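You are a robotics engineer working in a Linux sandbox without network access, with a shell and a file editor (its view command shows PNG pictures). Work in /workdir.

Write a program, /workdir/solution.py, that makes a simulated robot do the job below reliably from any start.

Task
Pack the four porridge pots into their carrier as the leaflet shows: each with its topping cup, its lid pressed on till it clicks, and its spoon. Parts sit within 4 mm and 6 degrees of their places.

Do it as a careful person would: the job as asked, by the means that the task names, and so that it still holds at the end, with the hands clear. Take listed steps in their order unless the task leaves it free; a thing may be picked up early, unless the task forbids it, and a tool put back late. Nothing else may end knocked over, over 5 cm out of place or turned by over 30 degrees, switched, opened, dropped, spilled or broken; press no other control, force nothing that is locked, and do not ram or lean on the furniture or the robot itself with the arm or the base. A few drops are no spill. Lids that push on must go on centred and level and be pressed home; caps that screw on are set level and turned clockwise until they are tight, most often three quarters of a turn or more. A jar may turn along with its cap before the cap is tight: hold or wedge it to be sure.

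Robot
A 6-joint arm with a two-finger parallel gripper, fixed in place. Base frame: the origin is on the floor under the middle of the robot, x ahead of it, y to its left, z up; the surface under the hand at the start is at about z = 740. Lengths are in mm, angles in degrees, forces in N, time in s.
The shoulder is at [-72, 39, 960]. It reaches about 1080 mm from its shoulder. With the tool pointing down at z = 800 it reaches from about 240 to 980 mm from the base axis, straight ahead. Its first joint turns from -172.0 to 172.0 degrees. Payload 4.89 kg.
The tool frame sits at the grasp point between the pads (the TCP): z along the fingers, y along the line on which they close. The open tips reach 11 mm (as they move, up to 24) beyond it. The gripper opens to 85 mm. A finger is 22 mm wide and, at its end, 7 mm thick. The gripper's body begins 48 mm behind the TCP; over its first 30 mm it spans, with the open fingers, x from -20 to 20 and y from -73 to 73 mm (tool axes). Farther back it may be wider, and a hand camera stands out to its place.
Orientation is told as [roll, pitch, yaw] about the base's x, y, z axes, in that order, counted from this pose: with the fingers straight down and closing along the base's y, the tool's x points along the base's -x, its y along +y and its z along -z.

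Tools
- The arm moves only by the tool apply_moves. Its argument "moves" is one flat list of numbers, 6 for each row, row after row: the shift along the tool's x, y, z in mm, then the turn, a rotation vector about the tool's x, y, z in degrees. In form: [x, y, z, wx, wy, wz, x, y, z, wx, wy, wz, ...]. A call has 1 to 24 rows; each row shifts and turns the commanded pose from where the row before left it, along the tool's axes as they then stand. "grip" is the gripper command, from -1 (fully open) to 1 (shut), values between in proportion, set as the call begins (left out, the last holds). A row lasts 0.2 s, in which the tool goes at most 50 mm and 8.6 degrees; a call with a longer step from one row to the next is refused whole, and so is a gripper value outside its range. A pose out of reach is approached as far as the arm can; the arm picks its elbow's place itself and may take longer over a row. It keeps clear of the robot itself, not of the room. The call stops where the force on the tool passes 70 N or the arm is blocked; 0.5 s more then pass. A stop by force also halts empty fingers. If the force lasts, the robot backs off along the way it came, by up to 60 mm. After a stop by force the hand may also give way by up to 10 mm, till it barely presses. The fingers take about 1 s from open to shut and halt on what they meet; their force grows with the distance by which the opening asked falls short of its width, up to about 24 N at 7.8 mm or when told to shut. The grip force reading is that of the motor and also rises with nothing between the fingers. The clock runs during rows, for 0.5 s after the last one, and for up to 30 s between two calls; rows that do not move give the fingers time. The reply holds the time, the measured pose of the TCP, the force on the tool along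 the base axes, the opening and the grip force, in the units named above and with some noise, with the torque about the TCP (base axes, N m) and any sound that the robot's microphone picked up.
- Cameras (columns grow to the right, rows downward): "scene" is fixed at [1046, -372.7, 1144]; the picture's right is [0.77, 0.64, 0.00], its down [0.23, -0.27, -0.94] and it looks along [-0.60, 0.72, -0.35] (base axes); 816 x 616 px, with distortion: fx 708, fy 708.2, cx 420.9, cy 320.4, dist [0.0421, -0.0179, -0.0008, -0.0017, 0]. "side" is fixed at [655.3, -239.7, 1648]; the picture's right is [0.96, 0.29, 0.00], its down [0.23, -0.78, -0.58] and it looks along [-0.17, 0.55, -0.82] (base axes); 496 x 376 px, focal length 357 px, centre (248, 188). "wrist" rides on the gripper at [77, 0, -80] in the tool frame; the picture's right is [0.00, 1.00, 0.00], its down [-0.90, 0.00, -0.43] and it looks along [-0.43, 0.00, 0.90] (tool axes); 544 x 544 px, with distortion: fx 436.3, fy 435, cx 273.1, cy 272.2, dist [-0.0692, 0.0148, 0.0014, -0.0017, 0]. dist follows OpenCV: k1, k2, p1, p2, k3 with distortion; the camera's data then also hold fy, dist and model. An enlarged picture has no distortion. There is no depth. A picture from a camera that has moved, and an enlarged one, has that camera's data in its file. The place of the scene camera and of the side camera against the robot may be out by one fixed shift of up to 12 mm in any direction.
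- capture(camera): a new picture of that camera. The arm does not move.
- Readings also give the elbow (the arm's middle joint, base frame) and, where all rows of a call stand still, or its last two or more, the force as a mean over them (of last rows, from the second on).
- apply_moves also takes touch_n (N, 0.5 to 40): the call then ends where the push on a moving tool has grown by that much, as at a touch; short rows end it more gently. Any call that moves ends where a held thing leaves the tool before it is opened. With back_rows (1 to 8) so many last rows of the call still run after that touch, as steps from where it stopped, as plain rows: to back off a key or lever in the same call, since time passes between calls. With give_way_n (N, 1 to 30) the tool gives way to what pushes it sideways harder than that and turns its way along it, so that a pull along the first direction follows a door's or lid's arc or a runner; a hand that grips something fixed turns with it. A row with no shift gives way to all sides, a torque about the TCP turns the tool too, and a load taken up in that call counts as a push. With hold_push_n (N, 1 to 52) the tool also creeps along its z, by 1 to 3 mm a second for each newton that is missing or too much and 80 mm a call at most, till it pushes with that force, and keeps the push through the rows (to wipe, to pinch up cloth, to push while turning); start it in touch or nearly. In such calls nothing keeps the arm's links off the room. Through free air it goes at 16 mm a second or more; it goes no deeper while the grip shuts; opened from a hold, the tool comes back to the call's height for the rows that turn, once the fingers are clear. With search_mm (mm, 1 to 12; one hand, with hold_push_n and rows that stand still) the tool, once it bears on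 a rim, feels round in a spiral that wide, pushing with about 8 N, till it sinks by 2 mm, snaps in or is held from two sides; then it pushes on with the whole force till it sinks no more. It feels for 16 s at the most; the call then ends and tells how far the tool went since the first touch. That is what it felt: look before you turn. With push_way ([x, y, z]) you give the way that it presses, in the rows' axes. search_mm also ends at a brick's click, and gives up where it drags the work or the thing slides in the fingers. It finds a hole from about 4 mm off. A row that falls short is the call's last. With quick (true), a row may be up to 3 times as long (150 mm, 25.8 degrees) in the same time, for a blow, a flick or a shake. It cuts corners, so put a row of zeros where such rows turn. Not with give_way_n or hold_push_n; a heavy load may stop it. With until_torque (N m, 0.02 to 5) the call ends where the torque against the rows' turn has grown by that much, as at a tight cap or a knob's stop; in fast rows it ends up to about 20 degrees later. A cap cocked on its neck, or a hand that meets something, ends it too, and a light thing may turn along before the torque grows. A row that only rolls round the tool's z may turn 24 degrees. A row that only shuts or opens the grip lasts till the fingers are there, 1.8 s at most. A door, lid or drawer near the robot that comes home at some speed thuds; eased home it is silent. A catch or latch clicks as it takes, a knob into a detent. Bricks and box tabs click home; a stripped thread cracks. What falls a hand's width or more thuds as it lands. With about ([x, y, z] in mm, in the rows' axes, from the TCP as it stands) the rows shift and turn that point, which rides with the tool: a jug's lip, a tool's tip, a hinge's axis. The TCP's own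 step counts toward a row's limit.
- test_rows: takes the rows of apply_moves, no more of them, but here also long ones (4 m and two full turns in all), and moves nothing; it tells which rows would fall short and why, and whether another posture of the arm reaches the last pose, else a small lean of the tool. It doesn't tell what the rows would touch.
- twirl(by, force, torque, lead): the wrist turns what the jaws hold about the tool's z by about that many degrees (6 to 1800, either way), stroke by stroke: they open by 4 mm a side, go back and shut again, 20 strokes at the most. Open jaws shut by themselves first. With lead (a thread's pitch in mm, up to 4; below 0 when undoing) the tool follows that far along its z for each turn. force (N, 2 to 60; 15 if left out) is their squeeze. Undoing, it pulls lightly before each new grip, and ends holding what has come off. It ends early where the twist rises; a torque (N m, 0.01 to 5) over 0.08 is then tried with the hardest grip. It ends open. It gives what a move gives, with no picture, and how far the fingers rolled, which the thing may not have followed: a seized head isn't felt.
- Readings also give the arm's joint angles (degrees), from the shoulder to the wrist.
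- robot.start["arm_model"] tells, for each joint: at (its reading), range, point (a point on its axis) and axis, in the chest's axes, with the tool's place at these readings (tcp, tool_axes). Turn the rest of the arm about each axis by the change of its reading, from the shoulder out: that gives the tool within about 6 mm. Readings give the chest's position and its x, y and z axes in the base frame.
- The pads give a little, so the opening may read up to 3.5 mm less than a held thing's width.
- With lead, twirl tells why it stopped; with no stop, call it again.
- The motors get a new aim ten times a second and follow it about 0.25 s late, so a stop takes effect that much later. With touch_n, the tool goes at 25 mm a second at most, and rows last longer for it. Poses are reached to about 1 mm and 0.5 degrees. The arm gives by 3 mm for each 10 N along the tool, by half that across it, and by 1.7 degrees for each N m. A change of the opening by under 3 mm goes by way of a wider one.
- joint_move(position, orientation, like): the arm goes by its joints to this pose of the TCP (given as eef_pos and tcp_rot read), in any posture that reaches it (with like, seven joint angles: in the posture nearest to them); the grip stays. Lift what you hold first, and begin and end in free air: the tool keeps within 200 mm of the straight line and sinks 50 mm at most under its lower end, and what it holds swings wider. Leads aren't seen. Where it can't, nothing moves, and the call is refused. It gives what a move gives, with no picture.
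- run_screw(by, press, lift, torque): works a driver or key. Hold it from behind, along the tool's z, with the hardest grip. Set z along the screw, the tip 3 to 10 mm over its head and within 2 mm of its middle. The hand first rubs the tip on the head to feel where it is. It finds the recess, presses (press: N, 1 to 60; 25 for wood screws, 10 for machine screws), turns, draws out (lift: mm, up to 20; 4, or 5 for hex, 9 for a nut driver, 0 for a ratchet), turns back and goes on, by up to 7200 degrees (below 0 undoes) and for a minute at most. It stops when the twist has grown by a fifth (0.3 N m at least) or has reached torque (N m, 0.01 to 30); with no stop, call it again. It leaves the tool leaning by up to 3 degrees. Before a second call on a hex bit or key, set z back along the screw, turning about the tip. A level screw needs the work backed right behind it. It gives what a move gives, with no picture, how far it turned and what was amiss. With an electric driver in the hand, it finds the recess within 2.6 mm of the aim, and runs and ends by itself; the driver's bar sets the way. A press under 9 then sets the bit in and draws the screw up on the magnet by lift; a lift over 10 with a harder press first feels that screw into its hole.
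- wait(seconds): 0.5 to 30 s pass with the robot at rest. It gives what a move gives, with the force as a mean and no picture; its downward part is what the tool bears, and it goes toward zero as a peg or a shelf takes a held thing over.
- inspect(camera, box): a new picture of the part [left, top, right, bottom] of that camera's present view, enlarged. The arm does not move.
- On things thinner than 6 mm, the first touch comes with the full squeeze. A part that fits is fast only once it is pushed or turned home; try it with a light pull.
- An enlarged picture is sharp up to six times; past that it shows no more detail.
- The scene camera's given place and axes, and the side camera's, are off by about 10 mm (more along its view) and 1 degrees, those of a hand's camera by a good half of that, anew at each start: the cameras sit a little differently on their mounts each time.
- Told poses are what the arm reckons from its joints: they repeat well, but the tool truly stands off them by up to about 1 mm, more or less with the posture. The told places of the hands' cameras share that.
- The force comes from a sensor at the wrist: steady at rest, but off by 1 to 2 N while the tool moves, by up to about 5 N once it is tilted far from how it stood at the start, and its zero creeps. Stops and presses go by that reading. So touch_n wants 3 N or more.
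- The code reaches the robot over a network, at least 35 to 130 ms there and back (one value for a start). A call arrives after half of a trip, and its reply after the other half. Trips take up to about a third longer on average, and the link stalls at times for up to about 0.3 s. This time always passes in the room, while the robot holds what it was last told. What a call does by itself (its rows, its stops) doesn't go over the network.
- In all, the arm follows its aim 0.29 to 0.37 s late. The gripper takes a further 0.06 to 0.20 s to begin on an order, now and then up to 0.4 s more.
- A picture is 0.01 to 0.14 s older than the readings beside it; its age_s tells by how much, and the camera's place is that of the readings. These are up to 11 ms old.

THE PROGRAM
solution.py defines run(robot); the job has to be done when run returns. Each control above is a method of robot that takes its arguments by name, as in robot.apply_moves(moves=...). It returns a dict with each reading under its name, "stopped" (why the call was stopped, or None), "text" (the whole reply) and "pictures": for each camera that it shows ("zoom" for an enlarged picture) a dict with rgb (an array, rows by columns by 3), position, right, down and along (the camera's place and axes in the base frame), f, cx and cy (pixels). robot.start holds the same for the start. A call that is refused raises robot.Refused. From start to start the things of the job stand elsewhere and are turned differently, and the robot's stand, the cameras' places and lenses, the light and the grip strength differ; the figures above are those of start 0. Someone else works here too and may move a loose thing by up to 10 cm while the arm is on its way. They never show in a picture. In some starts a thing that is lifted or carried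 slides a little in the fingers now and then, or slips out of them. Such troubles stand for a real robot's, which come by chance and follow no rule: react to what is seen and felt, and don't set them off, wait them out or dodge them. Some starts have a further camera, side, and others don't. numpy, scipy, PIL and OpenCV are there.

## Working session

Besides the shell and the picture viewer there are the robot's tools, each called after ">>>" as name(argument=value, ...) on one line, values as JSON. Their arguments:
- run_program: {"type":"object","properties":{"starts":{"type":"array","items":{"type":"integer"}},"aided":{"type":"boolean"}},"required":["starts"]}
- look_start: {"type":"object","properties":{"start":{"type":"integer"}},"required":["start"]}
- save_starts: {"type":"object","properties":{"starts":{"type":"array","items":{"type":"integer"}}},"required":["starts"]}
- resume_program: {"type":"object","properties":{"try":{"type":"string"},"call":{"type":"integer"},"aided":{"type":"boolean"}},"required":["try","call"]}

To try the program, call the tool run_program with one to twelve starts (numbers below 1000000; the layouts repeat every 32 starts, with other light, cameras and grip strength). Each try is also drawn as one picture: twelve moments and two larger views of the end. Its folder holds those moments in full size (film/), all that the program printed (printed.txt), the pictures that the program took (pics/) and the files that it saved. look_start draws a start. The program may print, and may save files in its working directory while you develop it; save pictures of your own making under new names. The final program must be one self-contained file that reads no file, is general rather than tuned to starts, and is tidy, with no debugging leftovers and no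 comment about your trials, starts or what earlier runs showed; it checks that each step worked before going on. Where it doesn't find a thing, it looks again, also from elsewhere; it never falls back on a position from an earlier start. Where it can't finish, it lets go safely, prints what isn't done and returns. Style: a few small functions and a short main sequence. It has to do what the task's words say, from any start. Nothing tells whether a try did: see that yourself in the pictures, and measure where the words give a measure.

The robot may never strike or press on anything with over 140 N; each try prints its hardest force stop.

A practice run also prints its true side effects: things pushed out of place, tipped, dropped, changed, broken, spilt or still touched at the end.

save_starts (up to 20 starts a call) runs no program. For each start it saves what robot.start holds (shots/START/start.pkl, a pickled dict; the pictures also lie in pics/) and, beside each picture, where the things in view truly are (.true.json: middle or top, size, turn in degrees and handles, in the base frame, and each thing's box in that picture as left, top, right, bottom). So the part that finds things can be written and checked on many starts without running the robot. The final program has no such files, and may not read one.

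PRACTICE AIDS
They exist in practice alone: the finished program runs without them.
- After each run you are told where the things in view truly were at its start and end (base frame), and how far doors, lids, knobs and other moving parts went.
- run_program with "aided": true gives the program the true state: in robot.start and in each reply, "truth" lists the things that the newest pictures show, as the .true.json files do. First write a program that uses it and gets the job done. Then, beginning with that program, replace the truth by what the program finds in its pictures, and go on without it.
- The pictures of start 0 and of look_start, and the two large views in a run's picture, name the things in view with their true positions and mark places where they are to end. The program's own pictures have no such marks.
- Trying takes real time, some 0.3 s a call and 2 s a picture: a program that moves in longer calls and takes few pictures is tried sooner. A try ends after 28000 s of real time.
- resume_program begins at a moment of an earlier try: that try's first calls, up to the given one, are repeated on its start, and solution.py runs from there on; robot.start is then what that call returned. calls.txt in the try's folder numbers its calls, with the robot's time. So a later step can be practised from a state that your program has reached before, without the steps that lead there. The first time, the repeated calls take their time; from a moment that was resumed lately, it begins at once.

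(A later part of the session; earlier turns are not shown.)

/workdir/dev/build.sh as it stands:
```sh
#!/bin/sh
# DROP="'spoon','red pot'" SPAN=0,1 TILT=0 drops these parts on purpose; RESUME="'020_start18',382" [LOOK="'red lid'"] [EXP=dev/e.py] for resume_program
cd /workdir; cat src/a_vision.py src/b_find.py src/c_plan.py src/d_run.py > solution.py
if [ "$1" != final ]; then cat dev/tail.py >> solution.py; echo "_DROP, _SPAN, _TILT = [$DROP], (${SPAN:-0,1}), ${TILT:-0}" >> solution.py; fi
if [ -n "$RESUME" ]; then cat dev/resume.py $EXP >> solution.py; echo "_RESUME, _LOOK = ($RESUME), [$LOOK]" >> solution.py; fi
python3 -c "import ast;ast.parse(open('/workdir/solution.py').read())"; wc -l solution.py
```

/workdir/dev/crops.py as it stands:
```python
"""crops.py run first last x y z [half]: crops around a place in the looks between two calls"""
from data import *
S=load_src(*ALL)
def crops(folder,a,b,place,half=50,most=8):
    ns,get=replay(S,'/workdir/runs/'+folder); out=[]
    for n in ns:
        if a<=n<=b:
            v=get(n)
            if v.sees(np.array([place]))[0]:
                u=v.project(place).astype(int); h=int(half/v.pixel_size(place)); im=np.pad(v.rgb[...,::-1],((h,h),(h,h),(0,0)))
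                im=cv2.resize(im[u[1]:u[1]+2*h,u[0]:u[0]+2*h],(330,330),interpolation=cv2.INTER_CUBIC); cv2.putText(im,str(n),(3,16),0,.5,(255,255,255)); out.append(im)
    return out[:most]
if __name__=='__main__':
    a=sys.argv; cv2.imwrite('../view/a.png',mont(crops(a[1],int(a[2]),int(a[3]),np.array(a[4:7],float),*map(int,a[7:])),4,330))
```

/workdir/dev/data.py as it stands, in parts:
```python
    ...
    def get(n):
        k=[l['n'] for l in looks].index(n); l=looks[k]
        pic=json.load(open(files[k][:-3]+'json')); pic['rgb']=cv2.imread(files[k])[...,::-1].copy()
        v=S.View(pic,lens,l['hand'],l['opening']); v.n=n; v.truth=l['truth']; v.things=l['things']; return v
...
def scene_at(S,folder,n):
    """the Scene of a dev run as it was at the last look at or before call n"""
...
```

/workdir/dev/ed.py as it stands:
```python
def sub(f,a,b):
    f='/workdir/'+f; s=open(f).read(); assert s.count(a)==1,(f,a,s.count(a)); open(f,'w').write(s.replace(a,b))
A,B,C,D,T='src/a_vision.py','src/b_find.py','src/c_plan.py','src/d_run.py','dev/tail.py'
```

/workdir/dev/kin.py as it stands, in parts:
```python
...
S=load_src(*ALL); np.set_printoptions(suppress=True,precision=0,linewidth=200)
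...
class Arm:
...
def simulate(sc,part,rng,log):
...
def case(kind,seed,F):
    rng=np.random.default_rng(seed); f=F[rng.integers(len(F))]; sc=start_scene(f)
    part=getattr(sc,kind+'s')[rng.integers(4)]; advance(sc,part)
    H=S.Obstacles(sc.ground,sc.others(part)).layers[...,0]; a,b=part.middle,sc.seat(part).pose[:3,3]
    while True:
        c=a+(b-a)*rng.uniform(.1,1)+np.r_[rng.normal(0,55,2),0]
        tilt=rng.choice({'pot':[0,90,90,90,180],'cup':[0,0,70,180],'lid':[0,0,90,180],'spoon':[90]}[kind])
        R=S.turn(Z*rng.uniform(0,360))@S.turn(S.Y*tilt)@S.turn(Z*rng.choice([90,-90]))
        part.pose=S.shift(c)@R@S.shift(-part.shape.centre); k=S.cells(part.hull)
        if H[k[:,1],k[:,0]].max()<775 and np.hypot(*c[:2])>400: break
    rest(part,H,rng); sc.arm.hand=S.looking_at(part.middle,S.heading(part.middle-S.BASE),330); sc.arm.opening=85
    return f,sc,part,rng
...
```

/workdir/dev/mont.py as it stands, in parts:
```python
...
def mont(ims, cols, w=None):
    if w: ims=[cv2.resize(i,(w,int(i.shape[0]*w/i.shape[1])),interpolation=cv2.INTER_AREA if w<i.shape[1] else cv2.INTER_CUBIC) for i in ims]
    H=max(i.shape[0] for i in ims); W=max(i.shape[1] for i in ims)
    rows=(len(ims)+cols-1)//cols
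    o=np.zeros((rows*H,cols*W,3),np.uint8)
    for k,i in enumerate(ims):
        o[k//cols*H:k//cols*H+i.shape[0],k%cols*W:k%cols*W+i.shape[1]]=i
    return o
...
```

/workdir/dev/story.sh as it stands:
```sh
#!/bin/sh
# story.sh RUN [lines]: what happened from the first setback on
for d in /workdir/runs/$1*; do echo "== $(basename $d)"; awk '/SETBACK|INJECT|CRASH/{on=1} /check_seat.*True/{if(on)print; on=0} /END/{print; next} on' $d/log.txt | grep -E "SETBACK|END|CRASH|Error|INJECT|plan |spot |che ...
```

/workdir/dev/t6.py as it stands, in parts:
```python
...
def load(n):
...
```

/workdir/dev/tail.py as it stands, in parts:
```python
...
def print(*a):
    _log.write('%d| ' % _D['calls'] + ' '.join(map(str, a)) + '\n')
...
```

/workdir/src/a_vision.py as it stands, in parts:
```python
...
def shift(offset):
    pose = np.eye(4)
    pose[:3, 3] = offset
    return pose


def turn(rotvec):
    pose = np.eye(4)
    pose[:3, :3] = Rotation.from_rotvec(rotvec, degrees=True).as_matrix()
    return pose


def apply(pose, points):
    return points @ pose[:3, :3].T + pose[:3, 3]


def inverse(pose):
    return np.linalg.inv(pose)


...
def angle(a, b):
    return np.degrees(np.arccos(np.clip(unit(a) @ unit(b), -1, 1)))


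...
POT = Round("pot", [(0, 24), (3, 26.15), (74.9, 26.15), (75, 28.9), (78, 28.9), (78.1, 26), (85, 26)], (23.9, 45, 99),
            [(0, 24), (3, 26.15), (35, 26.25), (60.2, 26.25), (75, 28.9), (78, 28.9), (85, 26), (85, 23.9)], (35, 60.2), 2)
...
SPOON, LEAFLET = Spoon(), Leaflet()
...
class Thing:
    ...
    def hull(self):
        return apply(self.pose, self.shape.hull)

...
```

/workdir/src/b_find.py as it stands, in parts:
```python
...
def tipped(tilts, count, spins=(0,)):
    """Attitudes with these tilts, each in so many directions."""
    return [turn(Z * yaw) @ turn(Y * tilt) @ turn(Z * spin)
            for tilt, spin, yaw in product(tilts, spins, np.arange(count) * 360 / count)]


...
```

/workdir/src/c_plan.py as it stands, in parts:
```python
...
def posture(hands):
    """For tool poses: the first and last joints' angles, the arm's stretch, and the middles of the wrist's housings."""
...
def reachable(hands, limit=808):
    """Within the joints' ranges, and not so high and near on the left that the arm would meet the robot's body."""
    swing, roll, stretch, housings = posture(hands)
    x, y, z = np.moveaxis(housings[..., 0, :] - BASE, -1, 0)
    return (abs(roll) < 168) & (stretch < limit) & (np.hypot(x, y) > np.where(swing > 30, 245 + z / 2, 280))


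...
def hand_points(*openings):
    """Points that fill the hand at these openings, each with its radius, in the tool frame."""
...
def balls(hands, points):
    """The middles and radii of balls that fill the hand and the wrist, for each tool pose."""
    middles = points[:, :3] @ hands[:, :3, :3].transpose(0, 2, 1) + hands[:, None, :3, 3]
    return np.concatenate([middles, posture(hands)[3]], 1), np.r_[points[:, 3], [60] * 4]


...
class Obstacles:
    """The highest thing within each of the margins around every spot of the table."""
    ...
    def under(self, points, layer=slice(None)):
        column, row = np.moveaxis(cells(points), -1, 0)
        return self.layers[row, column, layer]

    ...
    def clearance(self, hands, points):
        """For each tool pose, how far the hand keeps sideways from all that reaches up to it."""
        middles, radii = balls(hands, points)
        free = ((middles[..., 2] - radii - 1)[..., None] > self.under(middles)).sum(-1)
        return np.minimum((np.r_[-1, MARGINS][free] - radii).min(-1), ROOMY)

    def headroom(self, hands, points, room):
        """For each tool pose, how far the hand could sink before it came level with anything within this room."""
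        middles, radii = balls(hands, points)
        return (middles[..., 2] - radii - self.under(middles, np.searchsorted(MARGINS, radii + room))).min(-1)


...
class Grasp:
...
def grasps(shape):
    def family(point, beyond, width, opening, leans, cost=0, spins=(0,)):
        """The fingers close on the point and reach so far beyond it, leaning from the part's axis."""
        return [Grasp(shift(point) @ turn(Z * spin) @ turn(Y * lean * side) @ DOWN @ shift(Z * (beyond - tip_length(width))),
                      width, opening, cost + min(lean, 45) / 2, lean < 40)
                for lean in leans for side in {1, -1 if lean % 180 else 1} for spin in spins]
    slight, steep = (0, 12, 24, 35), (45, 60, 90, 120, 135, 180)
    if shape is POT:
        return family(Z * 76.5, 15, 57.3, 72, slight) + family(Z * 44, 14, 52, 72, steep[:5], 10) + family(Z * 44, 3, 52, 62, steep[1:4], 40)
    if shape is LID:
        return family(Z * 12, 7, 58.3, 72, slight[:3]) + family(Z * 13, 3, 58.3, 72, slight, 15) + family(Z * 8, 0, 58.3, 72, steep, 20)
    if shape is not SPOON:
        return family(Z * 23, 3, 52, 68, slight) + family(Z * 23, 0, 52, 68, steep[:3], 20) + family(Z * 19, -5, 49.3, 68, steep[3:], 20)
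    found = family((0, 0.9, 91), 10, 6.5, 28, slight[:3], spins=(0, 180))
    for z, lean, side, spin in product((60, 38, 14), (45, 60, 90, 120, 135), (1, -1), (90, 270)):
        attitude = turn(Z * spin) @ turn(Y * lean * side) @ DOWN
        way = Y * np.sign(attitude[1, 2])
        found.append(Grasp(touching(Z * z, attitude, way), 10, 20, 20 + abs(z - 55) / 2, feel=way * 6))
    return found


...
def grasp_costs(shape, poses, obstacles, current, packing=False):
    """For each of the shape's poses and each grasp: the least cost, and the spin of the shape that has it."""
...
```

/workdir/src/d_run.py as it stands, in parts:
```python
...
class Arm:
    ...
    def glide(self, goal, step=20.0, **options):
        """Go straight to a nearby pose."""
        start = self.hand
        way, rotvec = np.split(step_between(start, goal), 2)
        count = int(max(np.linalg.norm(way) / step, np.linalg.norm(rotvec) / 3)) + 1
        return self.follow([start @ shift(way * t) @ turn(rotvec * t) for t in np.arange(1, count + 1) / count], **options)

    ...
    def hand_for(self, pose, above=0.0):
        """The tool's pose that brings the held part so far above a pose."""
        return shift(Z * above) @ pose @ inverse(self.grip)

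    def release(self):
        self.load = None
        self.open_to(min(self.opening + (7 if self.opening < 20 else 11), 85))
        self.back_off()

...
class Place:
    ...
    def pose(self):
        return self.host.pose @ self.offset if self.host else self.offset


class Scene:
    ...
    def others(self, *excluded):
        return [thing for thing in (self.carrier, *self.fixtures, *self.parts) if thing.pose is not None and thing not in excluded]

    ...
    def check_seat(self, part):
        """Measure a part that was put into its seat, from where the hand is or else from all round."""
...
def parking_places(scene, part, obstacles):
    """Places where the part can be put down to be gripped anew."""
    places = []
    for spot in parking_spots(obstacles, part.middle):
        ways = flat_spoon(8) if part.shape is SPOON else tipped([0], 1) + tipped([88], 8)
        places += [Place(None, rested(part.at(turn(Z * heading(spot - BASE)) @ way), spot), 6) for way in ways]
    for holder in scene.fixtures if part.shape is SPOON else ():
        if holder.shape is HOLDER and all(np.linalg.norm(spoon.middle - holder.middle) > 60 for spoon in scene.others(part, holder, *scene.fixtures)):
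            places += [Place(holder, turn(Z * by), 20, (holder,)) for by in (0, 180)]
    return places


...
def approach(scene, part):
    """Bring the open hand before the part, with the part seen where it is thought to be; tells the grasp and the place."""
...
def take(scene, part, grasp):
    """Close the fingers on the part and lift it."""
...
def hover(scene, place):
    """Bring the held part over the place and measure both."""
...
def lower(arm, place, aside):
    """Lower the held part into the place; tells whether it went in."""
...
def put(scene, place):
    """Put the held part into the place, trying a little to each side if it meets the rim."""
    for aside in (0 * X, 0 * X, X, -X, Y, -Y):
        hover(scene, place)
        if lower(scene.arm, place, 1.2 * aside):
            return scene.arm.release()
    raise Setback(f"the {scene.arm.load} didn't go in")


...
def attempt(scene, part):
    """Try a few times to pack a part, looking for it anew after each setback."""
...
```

```bash
cd /workdir; sh dev/story.sh 027 70; cp src/* src_v3/
```

```text
== 027_start25
247| INJECT red spoon [259.8 560.8 834. ]
256| spot red spoon sure [233.5 574.5 742.2] tilt 90 ERR [ 1.5 0.5 -0.8] tilt 90/90
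258| plan red spoon z 14 lean 90 w 10 slant 0/0 st 447/496 to None tilt 90
280| spot red spoon sure [160.2 638.9 752.2] tilt 90 ERR [ 1.2 0.9 -0.8] tilt 90/90
280| plan red spoon z 51 lean 60 w 10 slant 30/60 st 682/355 to holder tilt 0
285| !! red spoon wasn't between the fingers
291| spot red spoon sure [235.4 701.4 752.2] tilt 90 ERR [ 1.4 0.4 -0.8] tilt 90/90
293| plan red spoon z 51 lean 60 w 10 slant 30/60 st 758/355 to holder tilt 0
306| lower False off [ 0.6 -0.1 20.9]
320| spot red spoon sure [ 93.9 569.9 804.5] tilt 1 ERR [1.9 0.9 0.5] tilt 1/0
320| plan red spoon z 81 lean 0 w 6 slant 1/0 st 477/507 to carrier tilt 0
336| check_seat red spoon True off [-0.1 -0.4 0. ] tilt 0.6
345| INJECT yellow spoon [125.6 596.1 767.3]
354| spot yellow spoon sure [104.7 613.4 752.2] tilt 90 ERR [ 0.7 0.4 -0.8] tilt 90/90
356| plan yellow spoon z 31 lean 45 w 10 slant 45/45 st 411/703 to holder tilt 0
378| spot yellow spoon sure [ 22.2 638.6 804.5] tilt 5 ERR [ 0.2 -0.4 0.5] tilt 5/5
378| plan yellow spoon z 81 lean 0 w 6 slant 5/0 st 527/481 to carrier tilt 0
393| check_seat yellow spoon True off [-0. 0.7 0. ] tilt 0.3
402| INJECT green spoon [410. 355.5 768.1]
411| spot green spoon sure [486.9 286.5 753.3] tilt 89 ERR [0.9 0.5 1.3] tilt 89/89
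413| plan green spoon z 51 lean 60 w 10 slant 29/60 st 542/356 to holder tilt 0
434| spot green spoon sure [ 93.2 569.8 804.5] tilt 0 ERR [ 0.2 -0.2 0.5] tilt 0/0
434| plan green spoon z 81 lean 0 w 6 slant 0/0 st 477/465 to carrier tilt 0
450| check_seat green spoon True off [-0.5 -0.4 0. ] tilt 0.4
458| INJECT blue spoon [464.5 350.6 812.2]
467| spot blue spoon sure [547.5 298.9 753.3] tilt 89 ERR [0.5 0.9 1.3] tilt 89/89
469| plan blue spoon z 51 lean 60 w 10 slant 29/60 st 599/357 to holder tilt 0
490| spot blue spoon sure [ 93. 569.7 804.5] tilt 0 ERR [0. 0.7 0.5] tilt 0/0
490| plan blue spoon z 81 lean 0 w 6 slant 0/0 st 476/459 to carrier tilt 0
505| check_seat blue spoon True off [-0.2 -0.4 -0. ] tilt 0.7
507| END packed 16
== 027_start26
240| INJECT red spoon [ 812.2 -105.8 788.3]
249| spot red spoon sure [882.8 -26.5 753.3] tilt 89 ERR [-0.2 0.5 1.3] tilt 89/89
251| plan red spoon z 60 lean 90 w 10 slant 1/1 st 714/535 to None tilt 89
272| spot red spoon sure [ 699.8 -100.3 743.3] tilt 89 ERR [-0.2 0.7 1.3] tilt 89/89
272| plan red spoon z 51 lean 60 w 10 slant 29/60 st 675/539 to holder tilt 0
293| spot red spoon sure [816. 0.9 804.5] tilt 0 ERR [-1. 0.9 0.5] tilt 0/0
293| plan red spoon z 81 lean 0 w 6 slant 0/0 st 660/672 to carrier tilt 0
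309| check_seat red spoon True off [-0.4 -0.1 0. ] tilt 0.1
318| INJECT yellow spoon [ 757.1 -222.3 837.8]
327| spot yellow spoon sure [ 760.6 -177. 743.3] tilt 89 ERR [-0.4 1. 1.3] tilt 89/89
329| plan yellow spoon NO STEP
329| best_drag slant 35 at [ 0. -6.5 84.7] way [-43.2 41.7 0. ]
340| spot yellow spoon sure [ 717.5 -136.3 743.3] tilt 89 ERR [-0.5 0.7 1.3] tilt 89/89
340| plan yellow spoon z 53 lean 45 w 10 slant 44/45 st 443/536 to holder tilt 0
349| !! place for the yellow spoon isn't where it was
363| spot yellow spoon sure [ 718. -136.3 743.3] tilt 89 ERR [-0. 0.7 1.3] tilt 89/89
365| plan yellow spoon z 51 lean 60 w 10 slant 29/60 st 475/610 to holder tilt 0
385| spot yellow spoon sure [889. 70.5 804.5] tilt 3 ERR [-1. 1.5 0.5] tilt 3/3
385| plan yellow spoon z 81 lean 0 w 6 slant 3/0 st 746/635 to carrier tilt 0
400| check_seat yellow spoon True off [0.3 0.3 0.1] tilt 0.3
409| INJECT green spoon [ 616.4 -301.2 778.2]
418| spot green spoon sure [ 524.4 -379.6 752.2] tilt 90 ERR [-0.6 1.4 -0.8] tilt 90/90
420| plan green spoon z 53 lean 45 w 10 slant 45/45 st 614/610 to holder tilt 0
433| lower False off [ 0. -0.4 19.7]
439| lower False off [-0.1 0.4 19.8]
445| lower False off [ 0.6 -0.2 19.8]
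451| lower False off [-1.2 -0.6 19.9]
457| lower False off [ 0.4 1.1 20.4]
463| lower False off [ 0.6 -1.4 20.6]
463| !! green spoon didn't go in
477| spot green spoon sure [ 524.9 -378.3 752.2] tilt 90 ERR [-0.1 0.7 -0.8] tilt 90/89
479| plan green spoon z 51 lean 60 w 10 slant 30/60 st 565/624 to holder tilt 0
492| lower False off [ 0.7 -0.4 20.2]
498| lower False off [-0.5 0.6 19.6]
504| lower False off [ 1.7 0.6 19.4]
510| lower False off [-1.2 -0.4 19. ]
516| lower False off [-0.8 1.1 19. ]
522| lower False off [-0.4 -0.6 18.5]
522| !! green spoon didn't go in
530| plan blue spoon z 81 lean 0 w 6 slant 1/0 st 448/583 to carrier tilt 0
539| INJECT blue spoon [ 479.7 -399. 771.9]
548| spot blue spoon sure [ 379. -431.9 804.4] tilt 8 ERR [-1. 1.1 0.4] tilt 8/8
550| plan blue spoon z 81 lean 0 w 6 slant 8/0 st 436/583 to carrier tilt 0
566| check_seat blue spoon True off [-0.2 -0.2 0. ] tilt 0.4
628| END packed 16
```

```bash
cd /workdir; grep -E "^(42[0-9]|43[0-9]|48[6-9]|49[0-2]|34[6-9]|37[2-9])\|" runs/027_start26/log.txt | cut -c1-150; cd dev; python3 - <<'E'
from crops import *
import os
F=[f for f in ['/workdir/runs/027_start26/o%03d.jpg'%n for n in (349,429,435,441,488,494,373,374)] if os.path.exists(f)]; print(F)
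cv2.imwrite('../view/a.png',mont([cv2.imread(f)[300:780,170:650] for f in F],3,480))
E
```

```text
346|    mv {'grip': 1.0} [705.0, -143.8, 764.7] F [1.0, 1.0, -1.6] w 9.9
349|    fit yellow spoon 1 0.67 by [-0.4  1.1 -0.5] 0.2 ERR [-1.2  2.2 -1. ] tilt 0/0
349|    fit None holder 1 0.35 by [0.8 0.9 0. ] 0.2 
349| SETBACK the place for the yellow spoon isn't where it was
349| Setback: the place for the yellow spoon isn't where it was.
374|    fit yellow spoon 1 0.84 by [ 1.6 -0.6 -0.5] 0.4 ERR [-1.7  2.   0.4] tilt 1/0
374|    fit None holder 1 0.53 by [-1.1  1.7 -0. ] 1.2 
375|    mv {'touch_n': 5} [867.9, 87.6, 845.6] F [0.7, -0.1, -0.1] w 9.9
376|    mv {'touch_n': 5} [867.8, 86.5, 836.1] F [0.8, -0.8, 0.1] w 9.9
377|    mv {'touch_n': 7} [866.8, 87.4, 812.9] F [1.9, -1.7, 5.1] w 9.9
377| lower True off [ 0.3  0.1 -0.1] cpu 0.0
378|    mv {'grip': 0.6} [866.8, 87.4, 812.9] F [0.2, -0.3, -0.2] w 16.8
420|    fit None carrier 1 0.78 by [ 0.4 -0.1  0. ] 0.2 ERR [-0.3  1.2  0.5] tilt 0/0
420| search_carrier [ 754.7 -284.8  756.5] cpu 0.3
420| plan green spoon z 53 lean 45 w 10 slant 45/45 roll 29/35 stretch 614/610 to holder tilt 0 cpu 0.7
422|    fit green spoon 4 0.84 by [-0.  -0.2 -0. ] 0.1 ERR [-0.6  1.1 -0.8] tilt 90/90
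422|    fit green spoon 1 0.87 by [-0.  -0.2 -0.4] 0.7 ERR [-0.7  0.9 -1.2] tilt 89/90
422| examine green spoon 0.3 cpu 0.1
423|    mv {'touch_n': 5} [521.5, -394.1, 777.2] F [0.0, 0.6, -1.6] w 20.0
424|    fit green spoon 5 0.83 by [ 0.  -0.1 -0. ] 0.1 ERR [-0.6  1.  -0.8] tilt 90/90
424|    fit green spoon 1 0.82 by [-0.  -0.3 -0.5] 0.6 ERR [-0.6  0.7 -1.3] tilt 89/90
424| examine green spoon 0.1 cpu 0.1
425|    mv {'touch_n': 3} [521.4, -394.5, 774.5] F [0.3, 0.2, -1.3] w 20.0
426|    mv {'grip': 1.0} [521.4, -394.5, 774.7] F [0.3, 0.4, -0.8] w 9.9
429|    fit green spoon 1 0.82 by [0.8 0.4 0.9] 0.5 ERR [ 1.  -0.1  0.4] tilt 1/1
429|    fit None holder 1 0.53 by [-0.2 -0.  -0. ] 1.3 
430|    mv {'touch_n': 5} [869.1, 86.6, 850.8] F [0.0, 0.0, 0.0] w 9.9
431|    mv {'touch_n': 5} [869.3, 86.9, 841.4] F [0.6, -0.8, -0.2] w 9.9
432|    mv {'touch_n': 7} [868.9, 87.0, 838.2] F [0.4, -0.2, 0.8] w 9.9
433| lower False off [ 0.  -0.4 19.7] cpu 0.0
435|    fit green spoon 1 0.84 by [ 0.5 -0.1 -0.1] 0.2 ERR [ 1.1 -0.8  0.1] tilt 0/0
435|    fit None holder 1 0.57 by [ 0.3 -0.3 -0. ] 1.2 
436|    mv {'touch_n': 5} [869.0, 86.8, 850.4] F [0.6, -0.5, -0.2] w 9.9
437|    mv {'touch_n': 5} [869.0, 86.9, 841.6] F [0.6, -0.7, 0.0] w 9.9
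438|    mv {'touch_n': 7} [868.6, 87.0, 838.5] F [0.6, -0.4, 0.2] w 9.9
439| lower False off [-0.1  0.4 19.8] cpu 0.0
488|    fit green spoon 1 0.78 by [0.8 0.1 1.1] 1.4 ERR [0.6 0.1 0.4] tilt 2/1
488|    fit None holder 1 0.55 by [ 0.3 -0.1 -0. ] 0.1 
489|    mv {'touch_n': 5} [869.8, 87.9, 843.9] F [0.4, -0.8, -0.4] w 9.9
490|    mv {'touch_n': 5} [870.1, 88.9, 834.4] F [0.7, -0.9, 0.0] w 9.9
491|    mv {'touch_n': 7} [869.8, 89.0, 831.7] F [0.7, -0.8, 0.4] w 9.9
492| lower False off [ 0.7 -0.4 20.2] cpu 0.0
['/workdir/runs/027_start26/o349.jpg', '/workdir/runs/027_start26/o429.jpg', '/workdir/runs/027_start26/o435.jpg', '/workdir/runs/027_start26/o441.jpg', '/workdir/runs/027_start26/o488.jpg', '/workdir/runs/027_start26/o494.jpg', '/workdir/runs/027_start26/o374.jpg']
```

View /workdir/view/a.png

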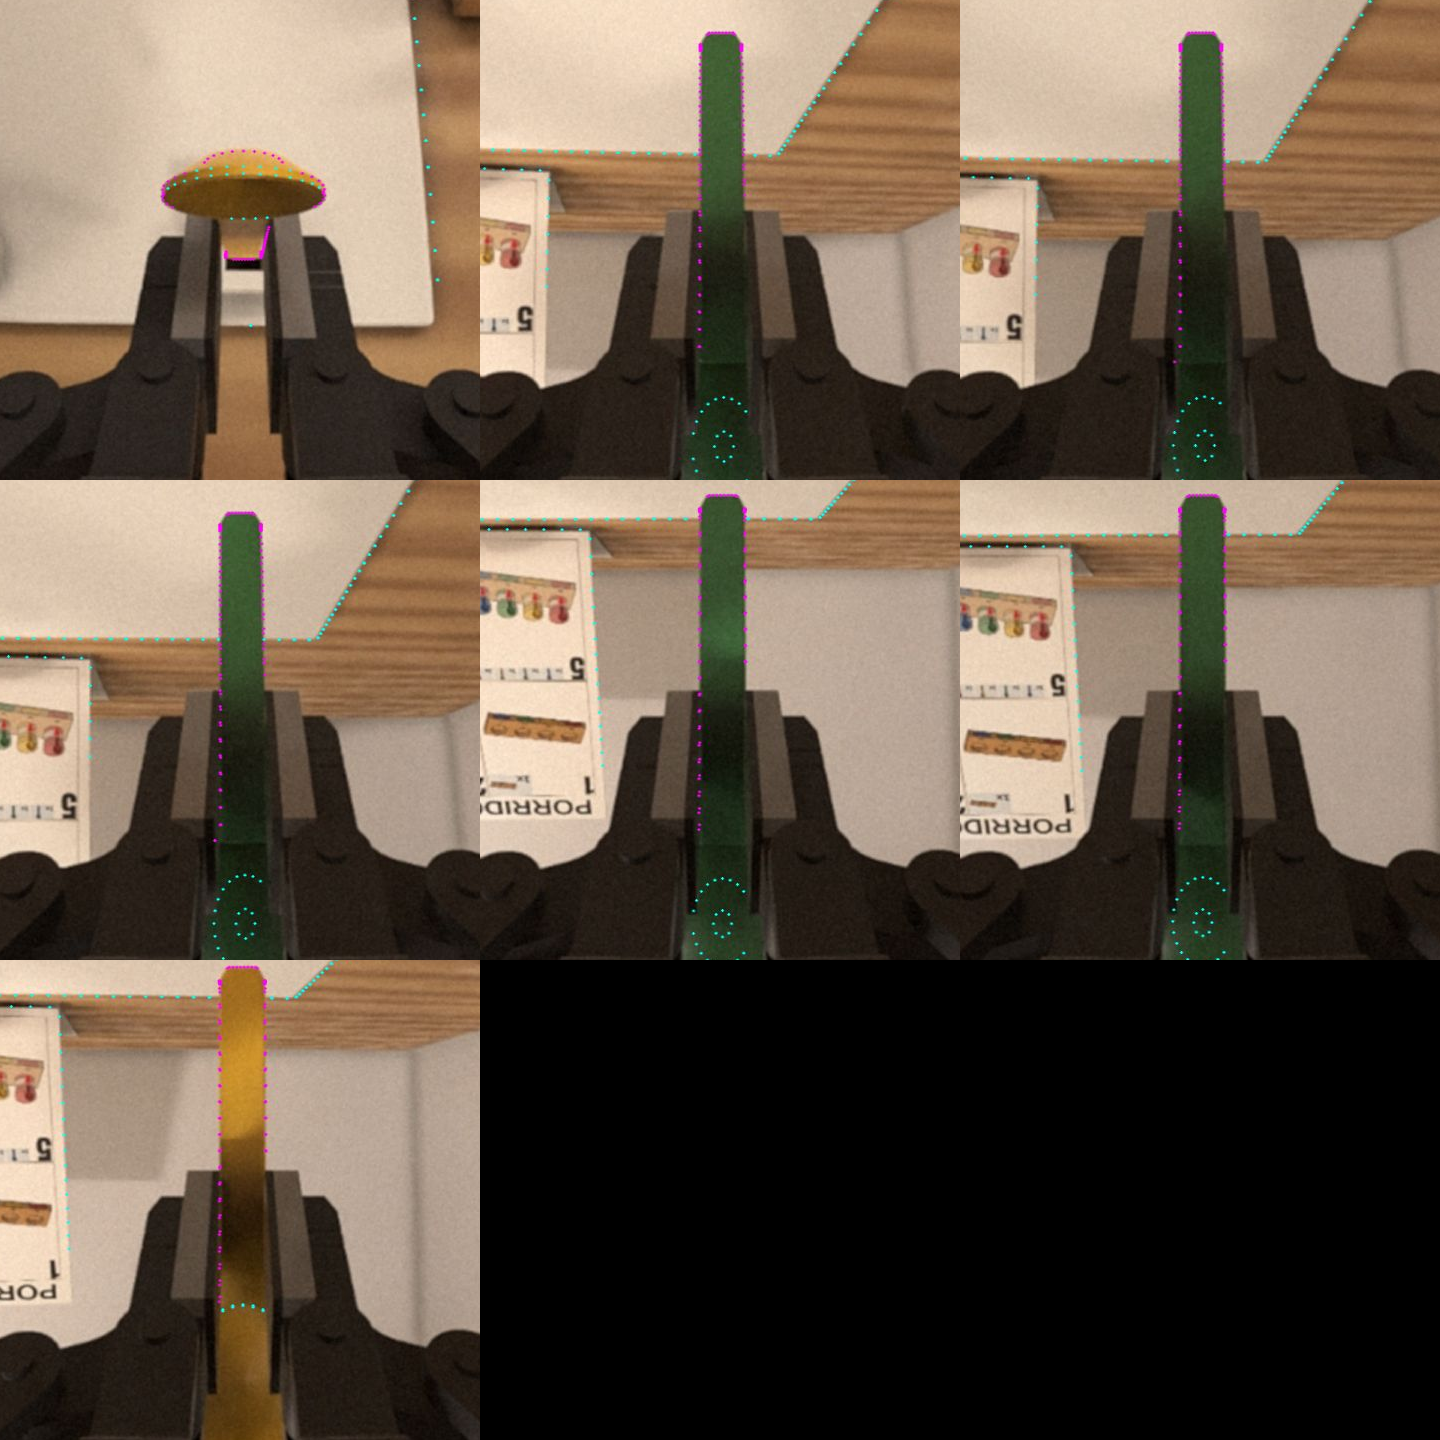

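```bash
cd /workdir/dev; python3 - <<'E'
from ed import *
sub(D,"""    for aside in (0 * X, 0 * X, X, -X, Y, -Y):
        hover(scene, place)
        if lower(scene.arm, place, 1.2 * aside):
""","""    sides = (Y, -Y, 2 * Y, -2 * Y, 3 * Y, -3 * Y) if scene.arm.load.shape is SPOON else (X, -X, Y, -Y)
    for side in (0 * X, 0 * X, *sides):
        hover(scene, place)
        if lower(scene.arm, place, 1.4 * side):
""")
E
cat > e3.py <<'E'

def _loose(s, lid, above, aside=0):
    grasp, place = approach(s, lid); take(s, lid, grasp); hover(s, place)
    s.arm.glide(s.arm.hand_for(place.pose @ shift(X * aside), above), 3, touch_n=5); print('INJECT loose', lid, above, aside, repr(s.arm.heard)); s.arm.release(); s.check_seat(lid)
    attempt(s, lid)
def _experiment(s):
    _loose(s, s.lids[0], 5); _loose(s, s.lids[1], 9); _loose(s, s.lids[2], 20, 2); _loose(s, s.lids[3], 20, 5)
E
cd ..; RESUME="'025_start23',317" EXP=dev/e3.py sh dev/build.sh
```

```text
1574 solution.py
```

>>> resume_program(try="025_start23", call=317, aided=true)

```text
start 23: the program ran to its end; ended at 811 s after 101 calls; force stops 0; side effects: none; picture: runs/028_start23/film.png
truly, at the start (base frame, mm): pot carrier middle [583.0, 551.0, 756.0], turned -45.0 degrees; porridge pot middle [272.0, 881.0, 782.0], turned 40.0 degrees; hazelnut cup middle [458.0, 454.0, 754.0], turned -40.0 degrees; porridge spoon middle [283.0, 606.0, 804.0], turned -45.0 degrees; porridge pot middle [134.0, 735.0, 787.0], turned -24.0 degrees; chocolate cup middle [763.0, 260.0, 764.0], turned 166.0 degrees; porridge spoon middle [213.0, 677.0, 804.0], turned -45.0 degrees; porridge pot middle [390.0, 721.0, 792.0], turned 47.0 degrees; raspberry cup middle [190.0, 806.0, 754.0], turned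 59.0 degrees; porridge spoon middle [637.0, 252.0, 804.0], turned -45.0 degrees; porridge pot middle [385.0, 537.0, 782.0], turned 54.0 degrees; banana cup middle [522.0, 341.0, 754.0], turned 86.0 degrees; porridge spoon middle [708.0, 182.0, 804.0], turned -45.0 degrees; pot lid middle [654.0, 333.0, 760.0], turned 51.0 degrees; pot lid middle [768.0, 108.0, 755.0], turned 117.0 degrees; pot lid middle [923.0, 377.0, 757.0], turned 171.0 degrees
truly, at the end (base frame, mm): pot carrier middle [583.0, 551.0, 756.0], turned -45.0 degrees; porridge pot middle [511.0, 645.0, 796.0], turned 1.0 degrees; hazelnut cup middle [512.0, 646.0, 834.0], turned -17.0 degrees; porridge spoon middle [283.0, 606.0, 804.0], turned -45.0 degrees; porridge pot middle [566.0, 589.0, 796.0], turned -20.0 degrees; chocolate cup middle [566.0, 589.0, 834.0], turned -83.0 degrees; porridge spoon middle [213.0, 677.0, 804.0], turned -45.0 degrees; porridge pot middle [620.0, 534.0, 796.0], turned 5.0 degrees; raspberry cup middle [620.0, 534.0, 834.0], turned 23.0 degrees; porridge spoon middle [637.0, 252.0, 804.0], turned -45.0 degrees; porridge pot middle [675.0, 478.0, 796.0], turned 39.0 degrees; banana cup middle [675.0, 478.0, 834.0], turned 96.0 degrees; porridge spoon middle [708.0, 182.0, 804.0], turned -45.0 degrees; pot lid middle [511.0, 645.0, 841.0], turned 68.0 degrees; pot lid middle [566.0, 589.0, 841.0], turned 164.0 degrees; pot lid middle [620.0, 534.0, 841.0], turned -88.0 degrees
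```

```bash
cd /workdir; grep -v " fit " runs/028*/log.txt | sed -E 's/ roll.*stretch/ st/; s/SETBACK the/!!/; s/ +/ /g' | grep -E "INJECT|check_seat|press_home|!!|heard|spot|END|CRASH|touch_n': 25|lower" | cut -c1-190
```

```text
326| INJECT loose red lid 5 0 ''
329| check_seat red lid True off [-0.5 -0. 0.3] tilt 0.6 cpu 0.1
331| mv {'touch_n': 25} [512.8, 646.2, 875.2] F [-3.0, -3.5, 20.6] w 0.0 heard: snap
332| mv {'touch_n': 25} [512.8, 646.3, 875.2] F [-3.8, -4.4, 25.7] w 0.0
333| press_home red lid cpu 0.2
343| INJECT loose yellow lid 9 0 ''
346| check_seat yellow lid True off [-0.2 -0.2 0.4] tilt 0.8 cpu 0.1
348| mv {'touch_n': 25} [567.6, 589.3, 875.3] F [-1.2, -1.2, 19.8] w 0.0 heard: snap
349| mv {'touch_n': 25} [567.7, 589.4, 875.2] F [-2.5, -2.5, 27.3] w 0.0
350| press_home yellow lid cpu 0.2
359| INJECT loose green lid 20 2 ''
362| check_seat green lid True off [0.3 0.3 0.5] tilt 0.4 cpu 0.1
364| mv {'touch_n': 25} [622.0, 534.8, 875.3] F [-2.2, -1.3, 20.0] w 0.0 heard: snap
365| mv {'touch_n': 25} [622.2, 534.9, 875.2] F [-3.3, -2.1, 25.4] w 0.0
366| press_home green lid cpu 0.3
375| INJECT loose blue lid 20 5 ''
378| check_seat blue lid True off [ 0.1 0.2 -0.4] tilt 0.6 cpu 0.1
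380| mv {'touch_n': 25} [675.9, 478.5, 872.0] F [-2.5, -1.3, 16.1] w 0.0
381| mv {'touch_n': 25} [675.9, 478.4, 871.9] F [-2.1, -1.0, 21.7] w 0.0
382| !! blue lid didn't click
388| spot blue lid UNSURE [679.2 565.4 766.3] tilt 140 ERR [ 59.2 31.4 -74.7] tilt 140/0 cpu 2.2
408| spot blue lid UNSURE [678.9 565. 765.9] tilt 142 ERR [ 58.9 31. -75.1] tilt 142/0 cpu 2.6
410| !! blue lid can't be reached
416| spot blue lid sure [679.5 564.7 765.8] tilt 142 ERR [ 59.5 30.7 -75.2] tilt 142/0 cpu 0.1
418| !! blue lid can't be reached
418| END packed 11 cpu 15
```

```bash
cd /workdir/dev; ls ../runs/028_start23/o3[78]* ../runs/028_start23/o41*; python3 - <<'E'
from crops import *
cv2.imwrite('../view/a.png',mont([cv2.imread('/workdir/runs/028_start23/o%03d.jpg'%n) for n in (378,384,386,416)],2,640))
E
```

```text
../runs/028_start23/o370.jpg
../runs/028_start23/o374.jpg
../runs/028_start23/o378.jpg
../runs/028_start23/o384.jpg
../runs/028_start23/o386.jpg
../runs/028_start23/o388.jpg
../runs/028_start23/o410.jpg
../runs/028_start23/o412.jpg
../runs/028_start23/o414.jpg
../runs/028_start23/o416.jpg
../runs/028_start23/o418.jpg
```

View /workdir/view/a.png

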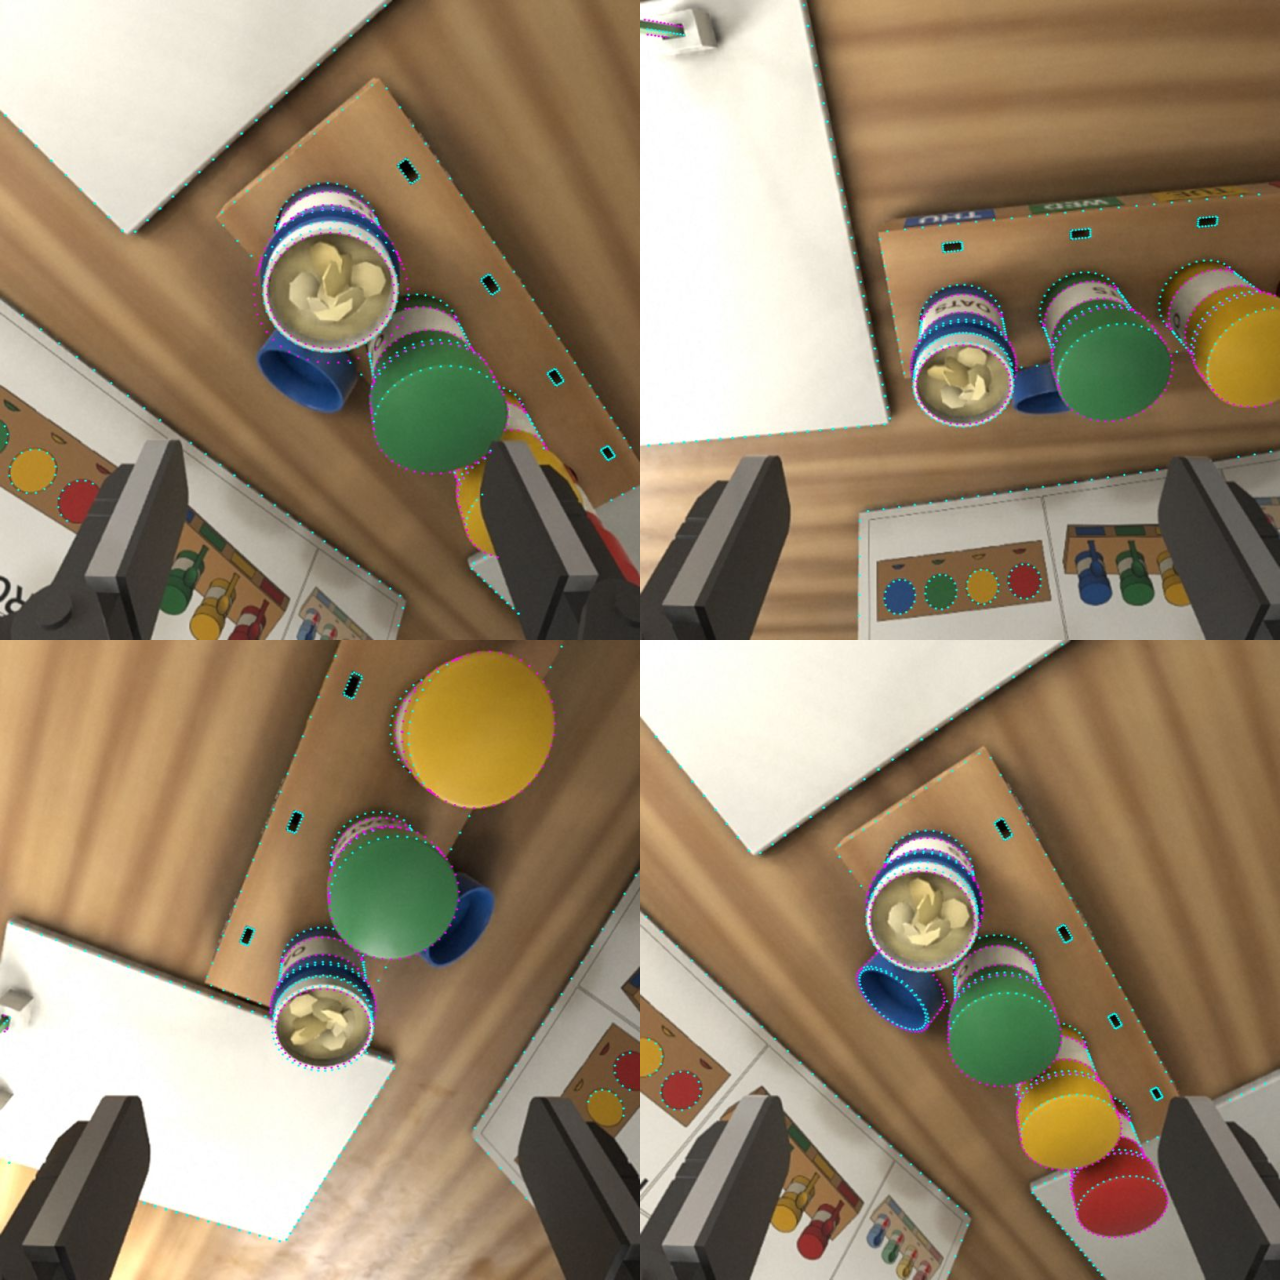

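```bash
cd /workdir/dev; cat > t27.py <<'E'
from kin import *
sc=scene_at(S,'/workdir/runs/028_start23',418); p=sc.named['blue lid']; np.set_printoptions(precision=1)
print(S.apply(S.inverse(sc.carrier.pose),p.middle),p.tilt,sc.carrier.pose[:3,:3].T@p.pose[:3,2],p.hull[:,2].min(),p.hull[:,2].max())
ob=S.Obstacles(sc.ground,sc.others(p)); (takes,),_=S.grasp_costs(p.shape,[p.pose],ob,sc.arm.hand); print(takes)
spins=np.array([S.turn(Z*s) for s in range(0,360,10)])
for g in S.grasps(p.shape):
    H=p.pose@spins@g.tool; sl=np.degrees(np.arccos(-H[:,2,2])); ok=(sl<66)&S.reachable(H)
    if ok.any():
        pts=S.hand_points(g.width,g.opening); c=[ob.clearance(h[ok],pts) for h in (H,H@S.shift(Z*-35),H@S.shift(Z*-80),S.shift(Z*45)@H)]
        k=np.min(c,0).argmax(); print('lean %.0f'%S.angle(g.tool[:3,2],-Z),ok.sum(),'slant %.0f'%sl[ok][k],np.array(c)[:,k],'head',ob.headroom(H[ok],pts,0).max().round(1))
E
python3 t27.py
```

```text
[57.8 76.6 25.8] 141.71340591327981 [-0.  -0.6 -0.8] 739.9999999999999 791.622357392725
[inf inf inf inf inf inf inf inf inf inf inf inf inf inf inf inf inf inf inf inf inf inf inf]
lean 90 10 slant 52 [-24. -12.  -1. -24.] head -72.7
lean 90 4 slant 54 [-32. -12.  -1. -32.] head -76.2
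lean 120 15 slant 53 [-9. -9. -1. -1.] head -40.5
lean 120 12 slant 57 [-9. -9. -1. -8.] head -44.6
lean 135 13 slant 37 [-4.  4. 14. -1.] head -11.8
lean 135 10 slant 37 [-6.  4. 14. -1.] head -19.2
```

```bash
cd /workdir/dev; cat >> t27.py <<'E'
C=S.inverse(sc.carrier.pose)
print([(str(t),S.apply(C,t.pose[:3,3]).round()) for t in sc.fixtures if t.shape is not S.HOLDER])
for g in S.grasps(p.shape):
    if abs(S.angle(g.tool[:3,2],-Z)-135)<1:
        for h in p.pose@spins@g.tool:
            sl=np.degrees(np.arccos(-h[2,2]))
            if sl<45:
                m,r=S.balls(h[None],S.hand_points(g.width,g.opening)); hr=m[0,:,2]-r-ob.under(m[0],np.searchsorted(S.MARGINS,r)); k=hr.argmin()
                print('%.0f'%sl,S.reachable(h),'%.0f'%S.posture(h)[1],'%.0f'%hr[k],S.apply(S.inverse(h),m[0,k]),S.apply(C,m[0,k]),r[k])
E
python3 t27.py | tail -24
```

```text
19 True -37 -40 [ 19.   39.5 -18.6] [40.2 44.  71. ] 0.0
13 True -27 -19 [ 16.   29.6 -52. ] [46.9 48.9 99.8] 8.0
8 True -17 -21 [ 16.   29.6 -52. ] [35.4 51.4 98.1] 8.0
7 True -8 -12 [ 16.    9.9 -63.5] [ 43.7  52.8 107.2] 8.0
11 True 2 -18 [ 19.  -67.  -22.3] [112.6  41.7  75. ] 0.0
17 True 11 -29 [ 19.  -67.  -22.3] [101.8  35.   80.5] 0.0
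23 True 21 -23 [ 98.  14. -80.] [-31.8  -5.7  95.6] 8.0
29 True 32 -34 [ 98.  14. -80.] [-49.2   7.9  85.2] 8.0
35 True 43 -46 [ 98.  14. -80.] [-63.3  23.7  72.9] 8.0
41 True 55 -52 [ 98.   0. -80.] [-67.6  31.2  67.1] 8.0
29 True -148 -32 [-54. -13. -70.] [-21.6  43.6  87.2] 8.0
35 True -137 -34 [-54.  -0. -70.] [-23.9  47.   84.5] 8.0
41 True -125 -37 [-54.  13. -70.] [-27.3  49.8  82.4] 8.0
43 False 98 -60 [-11.  -44.   15.7] [49.4 39.6 50.7] 0.0
37 True 110 -62 [-11.  -44.   15.7] [41.8 41.3 49.4] 0.0
31 True 121 -64 [-11.  -44.   15.7] [34.7 44.1 47.4] 0.0
25 True 132 -39 [-11. -50. -12.] [35.2 44.6 71.9] 0.0
19 True 143 -40 [-19.  -39.5 -18.6] [40.2 44.  71. ] 0.0
13 True 153 -19 [-16.  -29.6 -52. ] [46.9 48.9 99.8] 8.0
8 True 163 -21 [-16.  -29.6 -52. ] [35.4 51.4 98.1] 8.0
7 False 172 -12 [-16.   -9.9 -63.5] [ 43.7  52.8 107.2] 8.0
11 False -178 -18 [-19.   67.  -22.3] [112.6  41.7  75. ] 0.0
17 False -169 -29 [-19.   67.  -22.3] [101.8  35.   80.5] 0.0
23 True -159 -24 [-54. -13. -70.] [-9.3 33.4 95. ] 8.0
```

```bash
cd /workdir/dev; python3 - <<'E'
from ed import *
s=open('kin.py').read()
s=s.replace("""        tilt=rng.choice({""","""        if os.environ.get('NEAR'):
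            c=S.apply(sc.carrier.pose,np.array([S.apply(S.inverse(sc.carrier.pose),b)[0]+rng.normal(0,40),rng.choice([-1,1])*rng.uniform(62,100),0]))
        tilt=rng.choice({""")
s=s.replace("if H[k[:,1],k[:,0]].max()<775 and np.hypot(*c[:2])>400: break","if H[k[:,1],k[:,0]].max()<775 and np.hypot(*c[:2])>400 and (kind!='pot' or H[k[:,1],k[:,0]].max()<755): break")
open('kin.py','w').write(s)
E
for k in "cup 50 0" "lid 50 0"; do NEAR=1 python3 kin.py $k | tail -1 & done; wait
python3 - <<'E'
from ed import *
sub(C,"""    slight, steep = (0, 12, 24, 35), (45, 60, 90, 120, 135, 180)
    if shape is POT:
        return family(Z * 76.5, 15, 57.3, 72, slight) + family(Z * 44, 14, 52, 72, steep[:5], 10) + family(Z * 44, 3, 52, 62, steep[1:4], 40)
""","""    slight, steep = (0, 12, 24, 35), range(45, 181, 15)
    if shape is POT:
        return family(Z * 76.5, 15, 57.3, 72, slight) + family(Z * 44, 14, 52, 72, steep[:7], 10) + family(Z * 44, 3, 52, 62, steep[1:6], 40)
""")
sub(C,"family(Z * 23, 0, 52, 68, steep[:3], 20) + family(Z * 19, -5, 49.3, 68, steep[3:], 20)","family(Z * 23, 0, 52, 68, steep[:5], 20) + family(Z * 19, -5, 49.3, 68, steep[5:], 20)")
sub(D,"tipped([0], 1) + tipped([88], 8)","tipped([0, 180], 1) + tipped([88], 8)")
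E
for k in "cup 50 0" "lid 50 0"; do NEAR=1 python3 kin.py $k & done; wait; python3 - <<'E'
from kin import *
sc=scene_at(S,'/workdir/runs/028_start23',418); p=sc.named['blue lid']; sc.arm=Arm(sc.arm.hand); log=[]
try: simulate(sc,p,np.random.default_rng(0),log)
except S.Setback as e: print(e)
print(log)
E
```

```text
cup {'ok2': 20, 'ok1': 27, "can't be reached": 3} 93s
lid {'ok2': 19, 'ok1': 27, "can't be reached": 2, 'ok3': 2} 109s
18 start17 [594. 355. 762.] tilt 69 can't be reached
cup {'ok2': 21, 'ok1': 27, 'ok3': 1, "can't be reached": 1} 117s
18 start17 [594. 355. 769.] tilt 90 can't be reached
lid {'ok2': 20, 'ok1': 27, "can't be reached": 1, 'ok3': 2} 123s
['lean150>None/88', 'lean24>pot/0']
```

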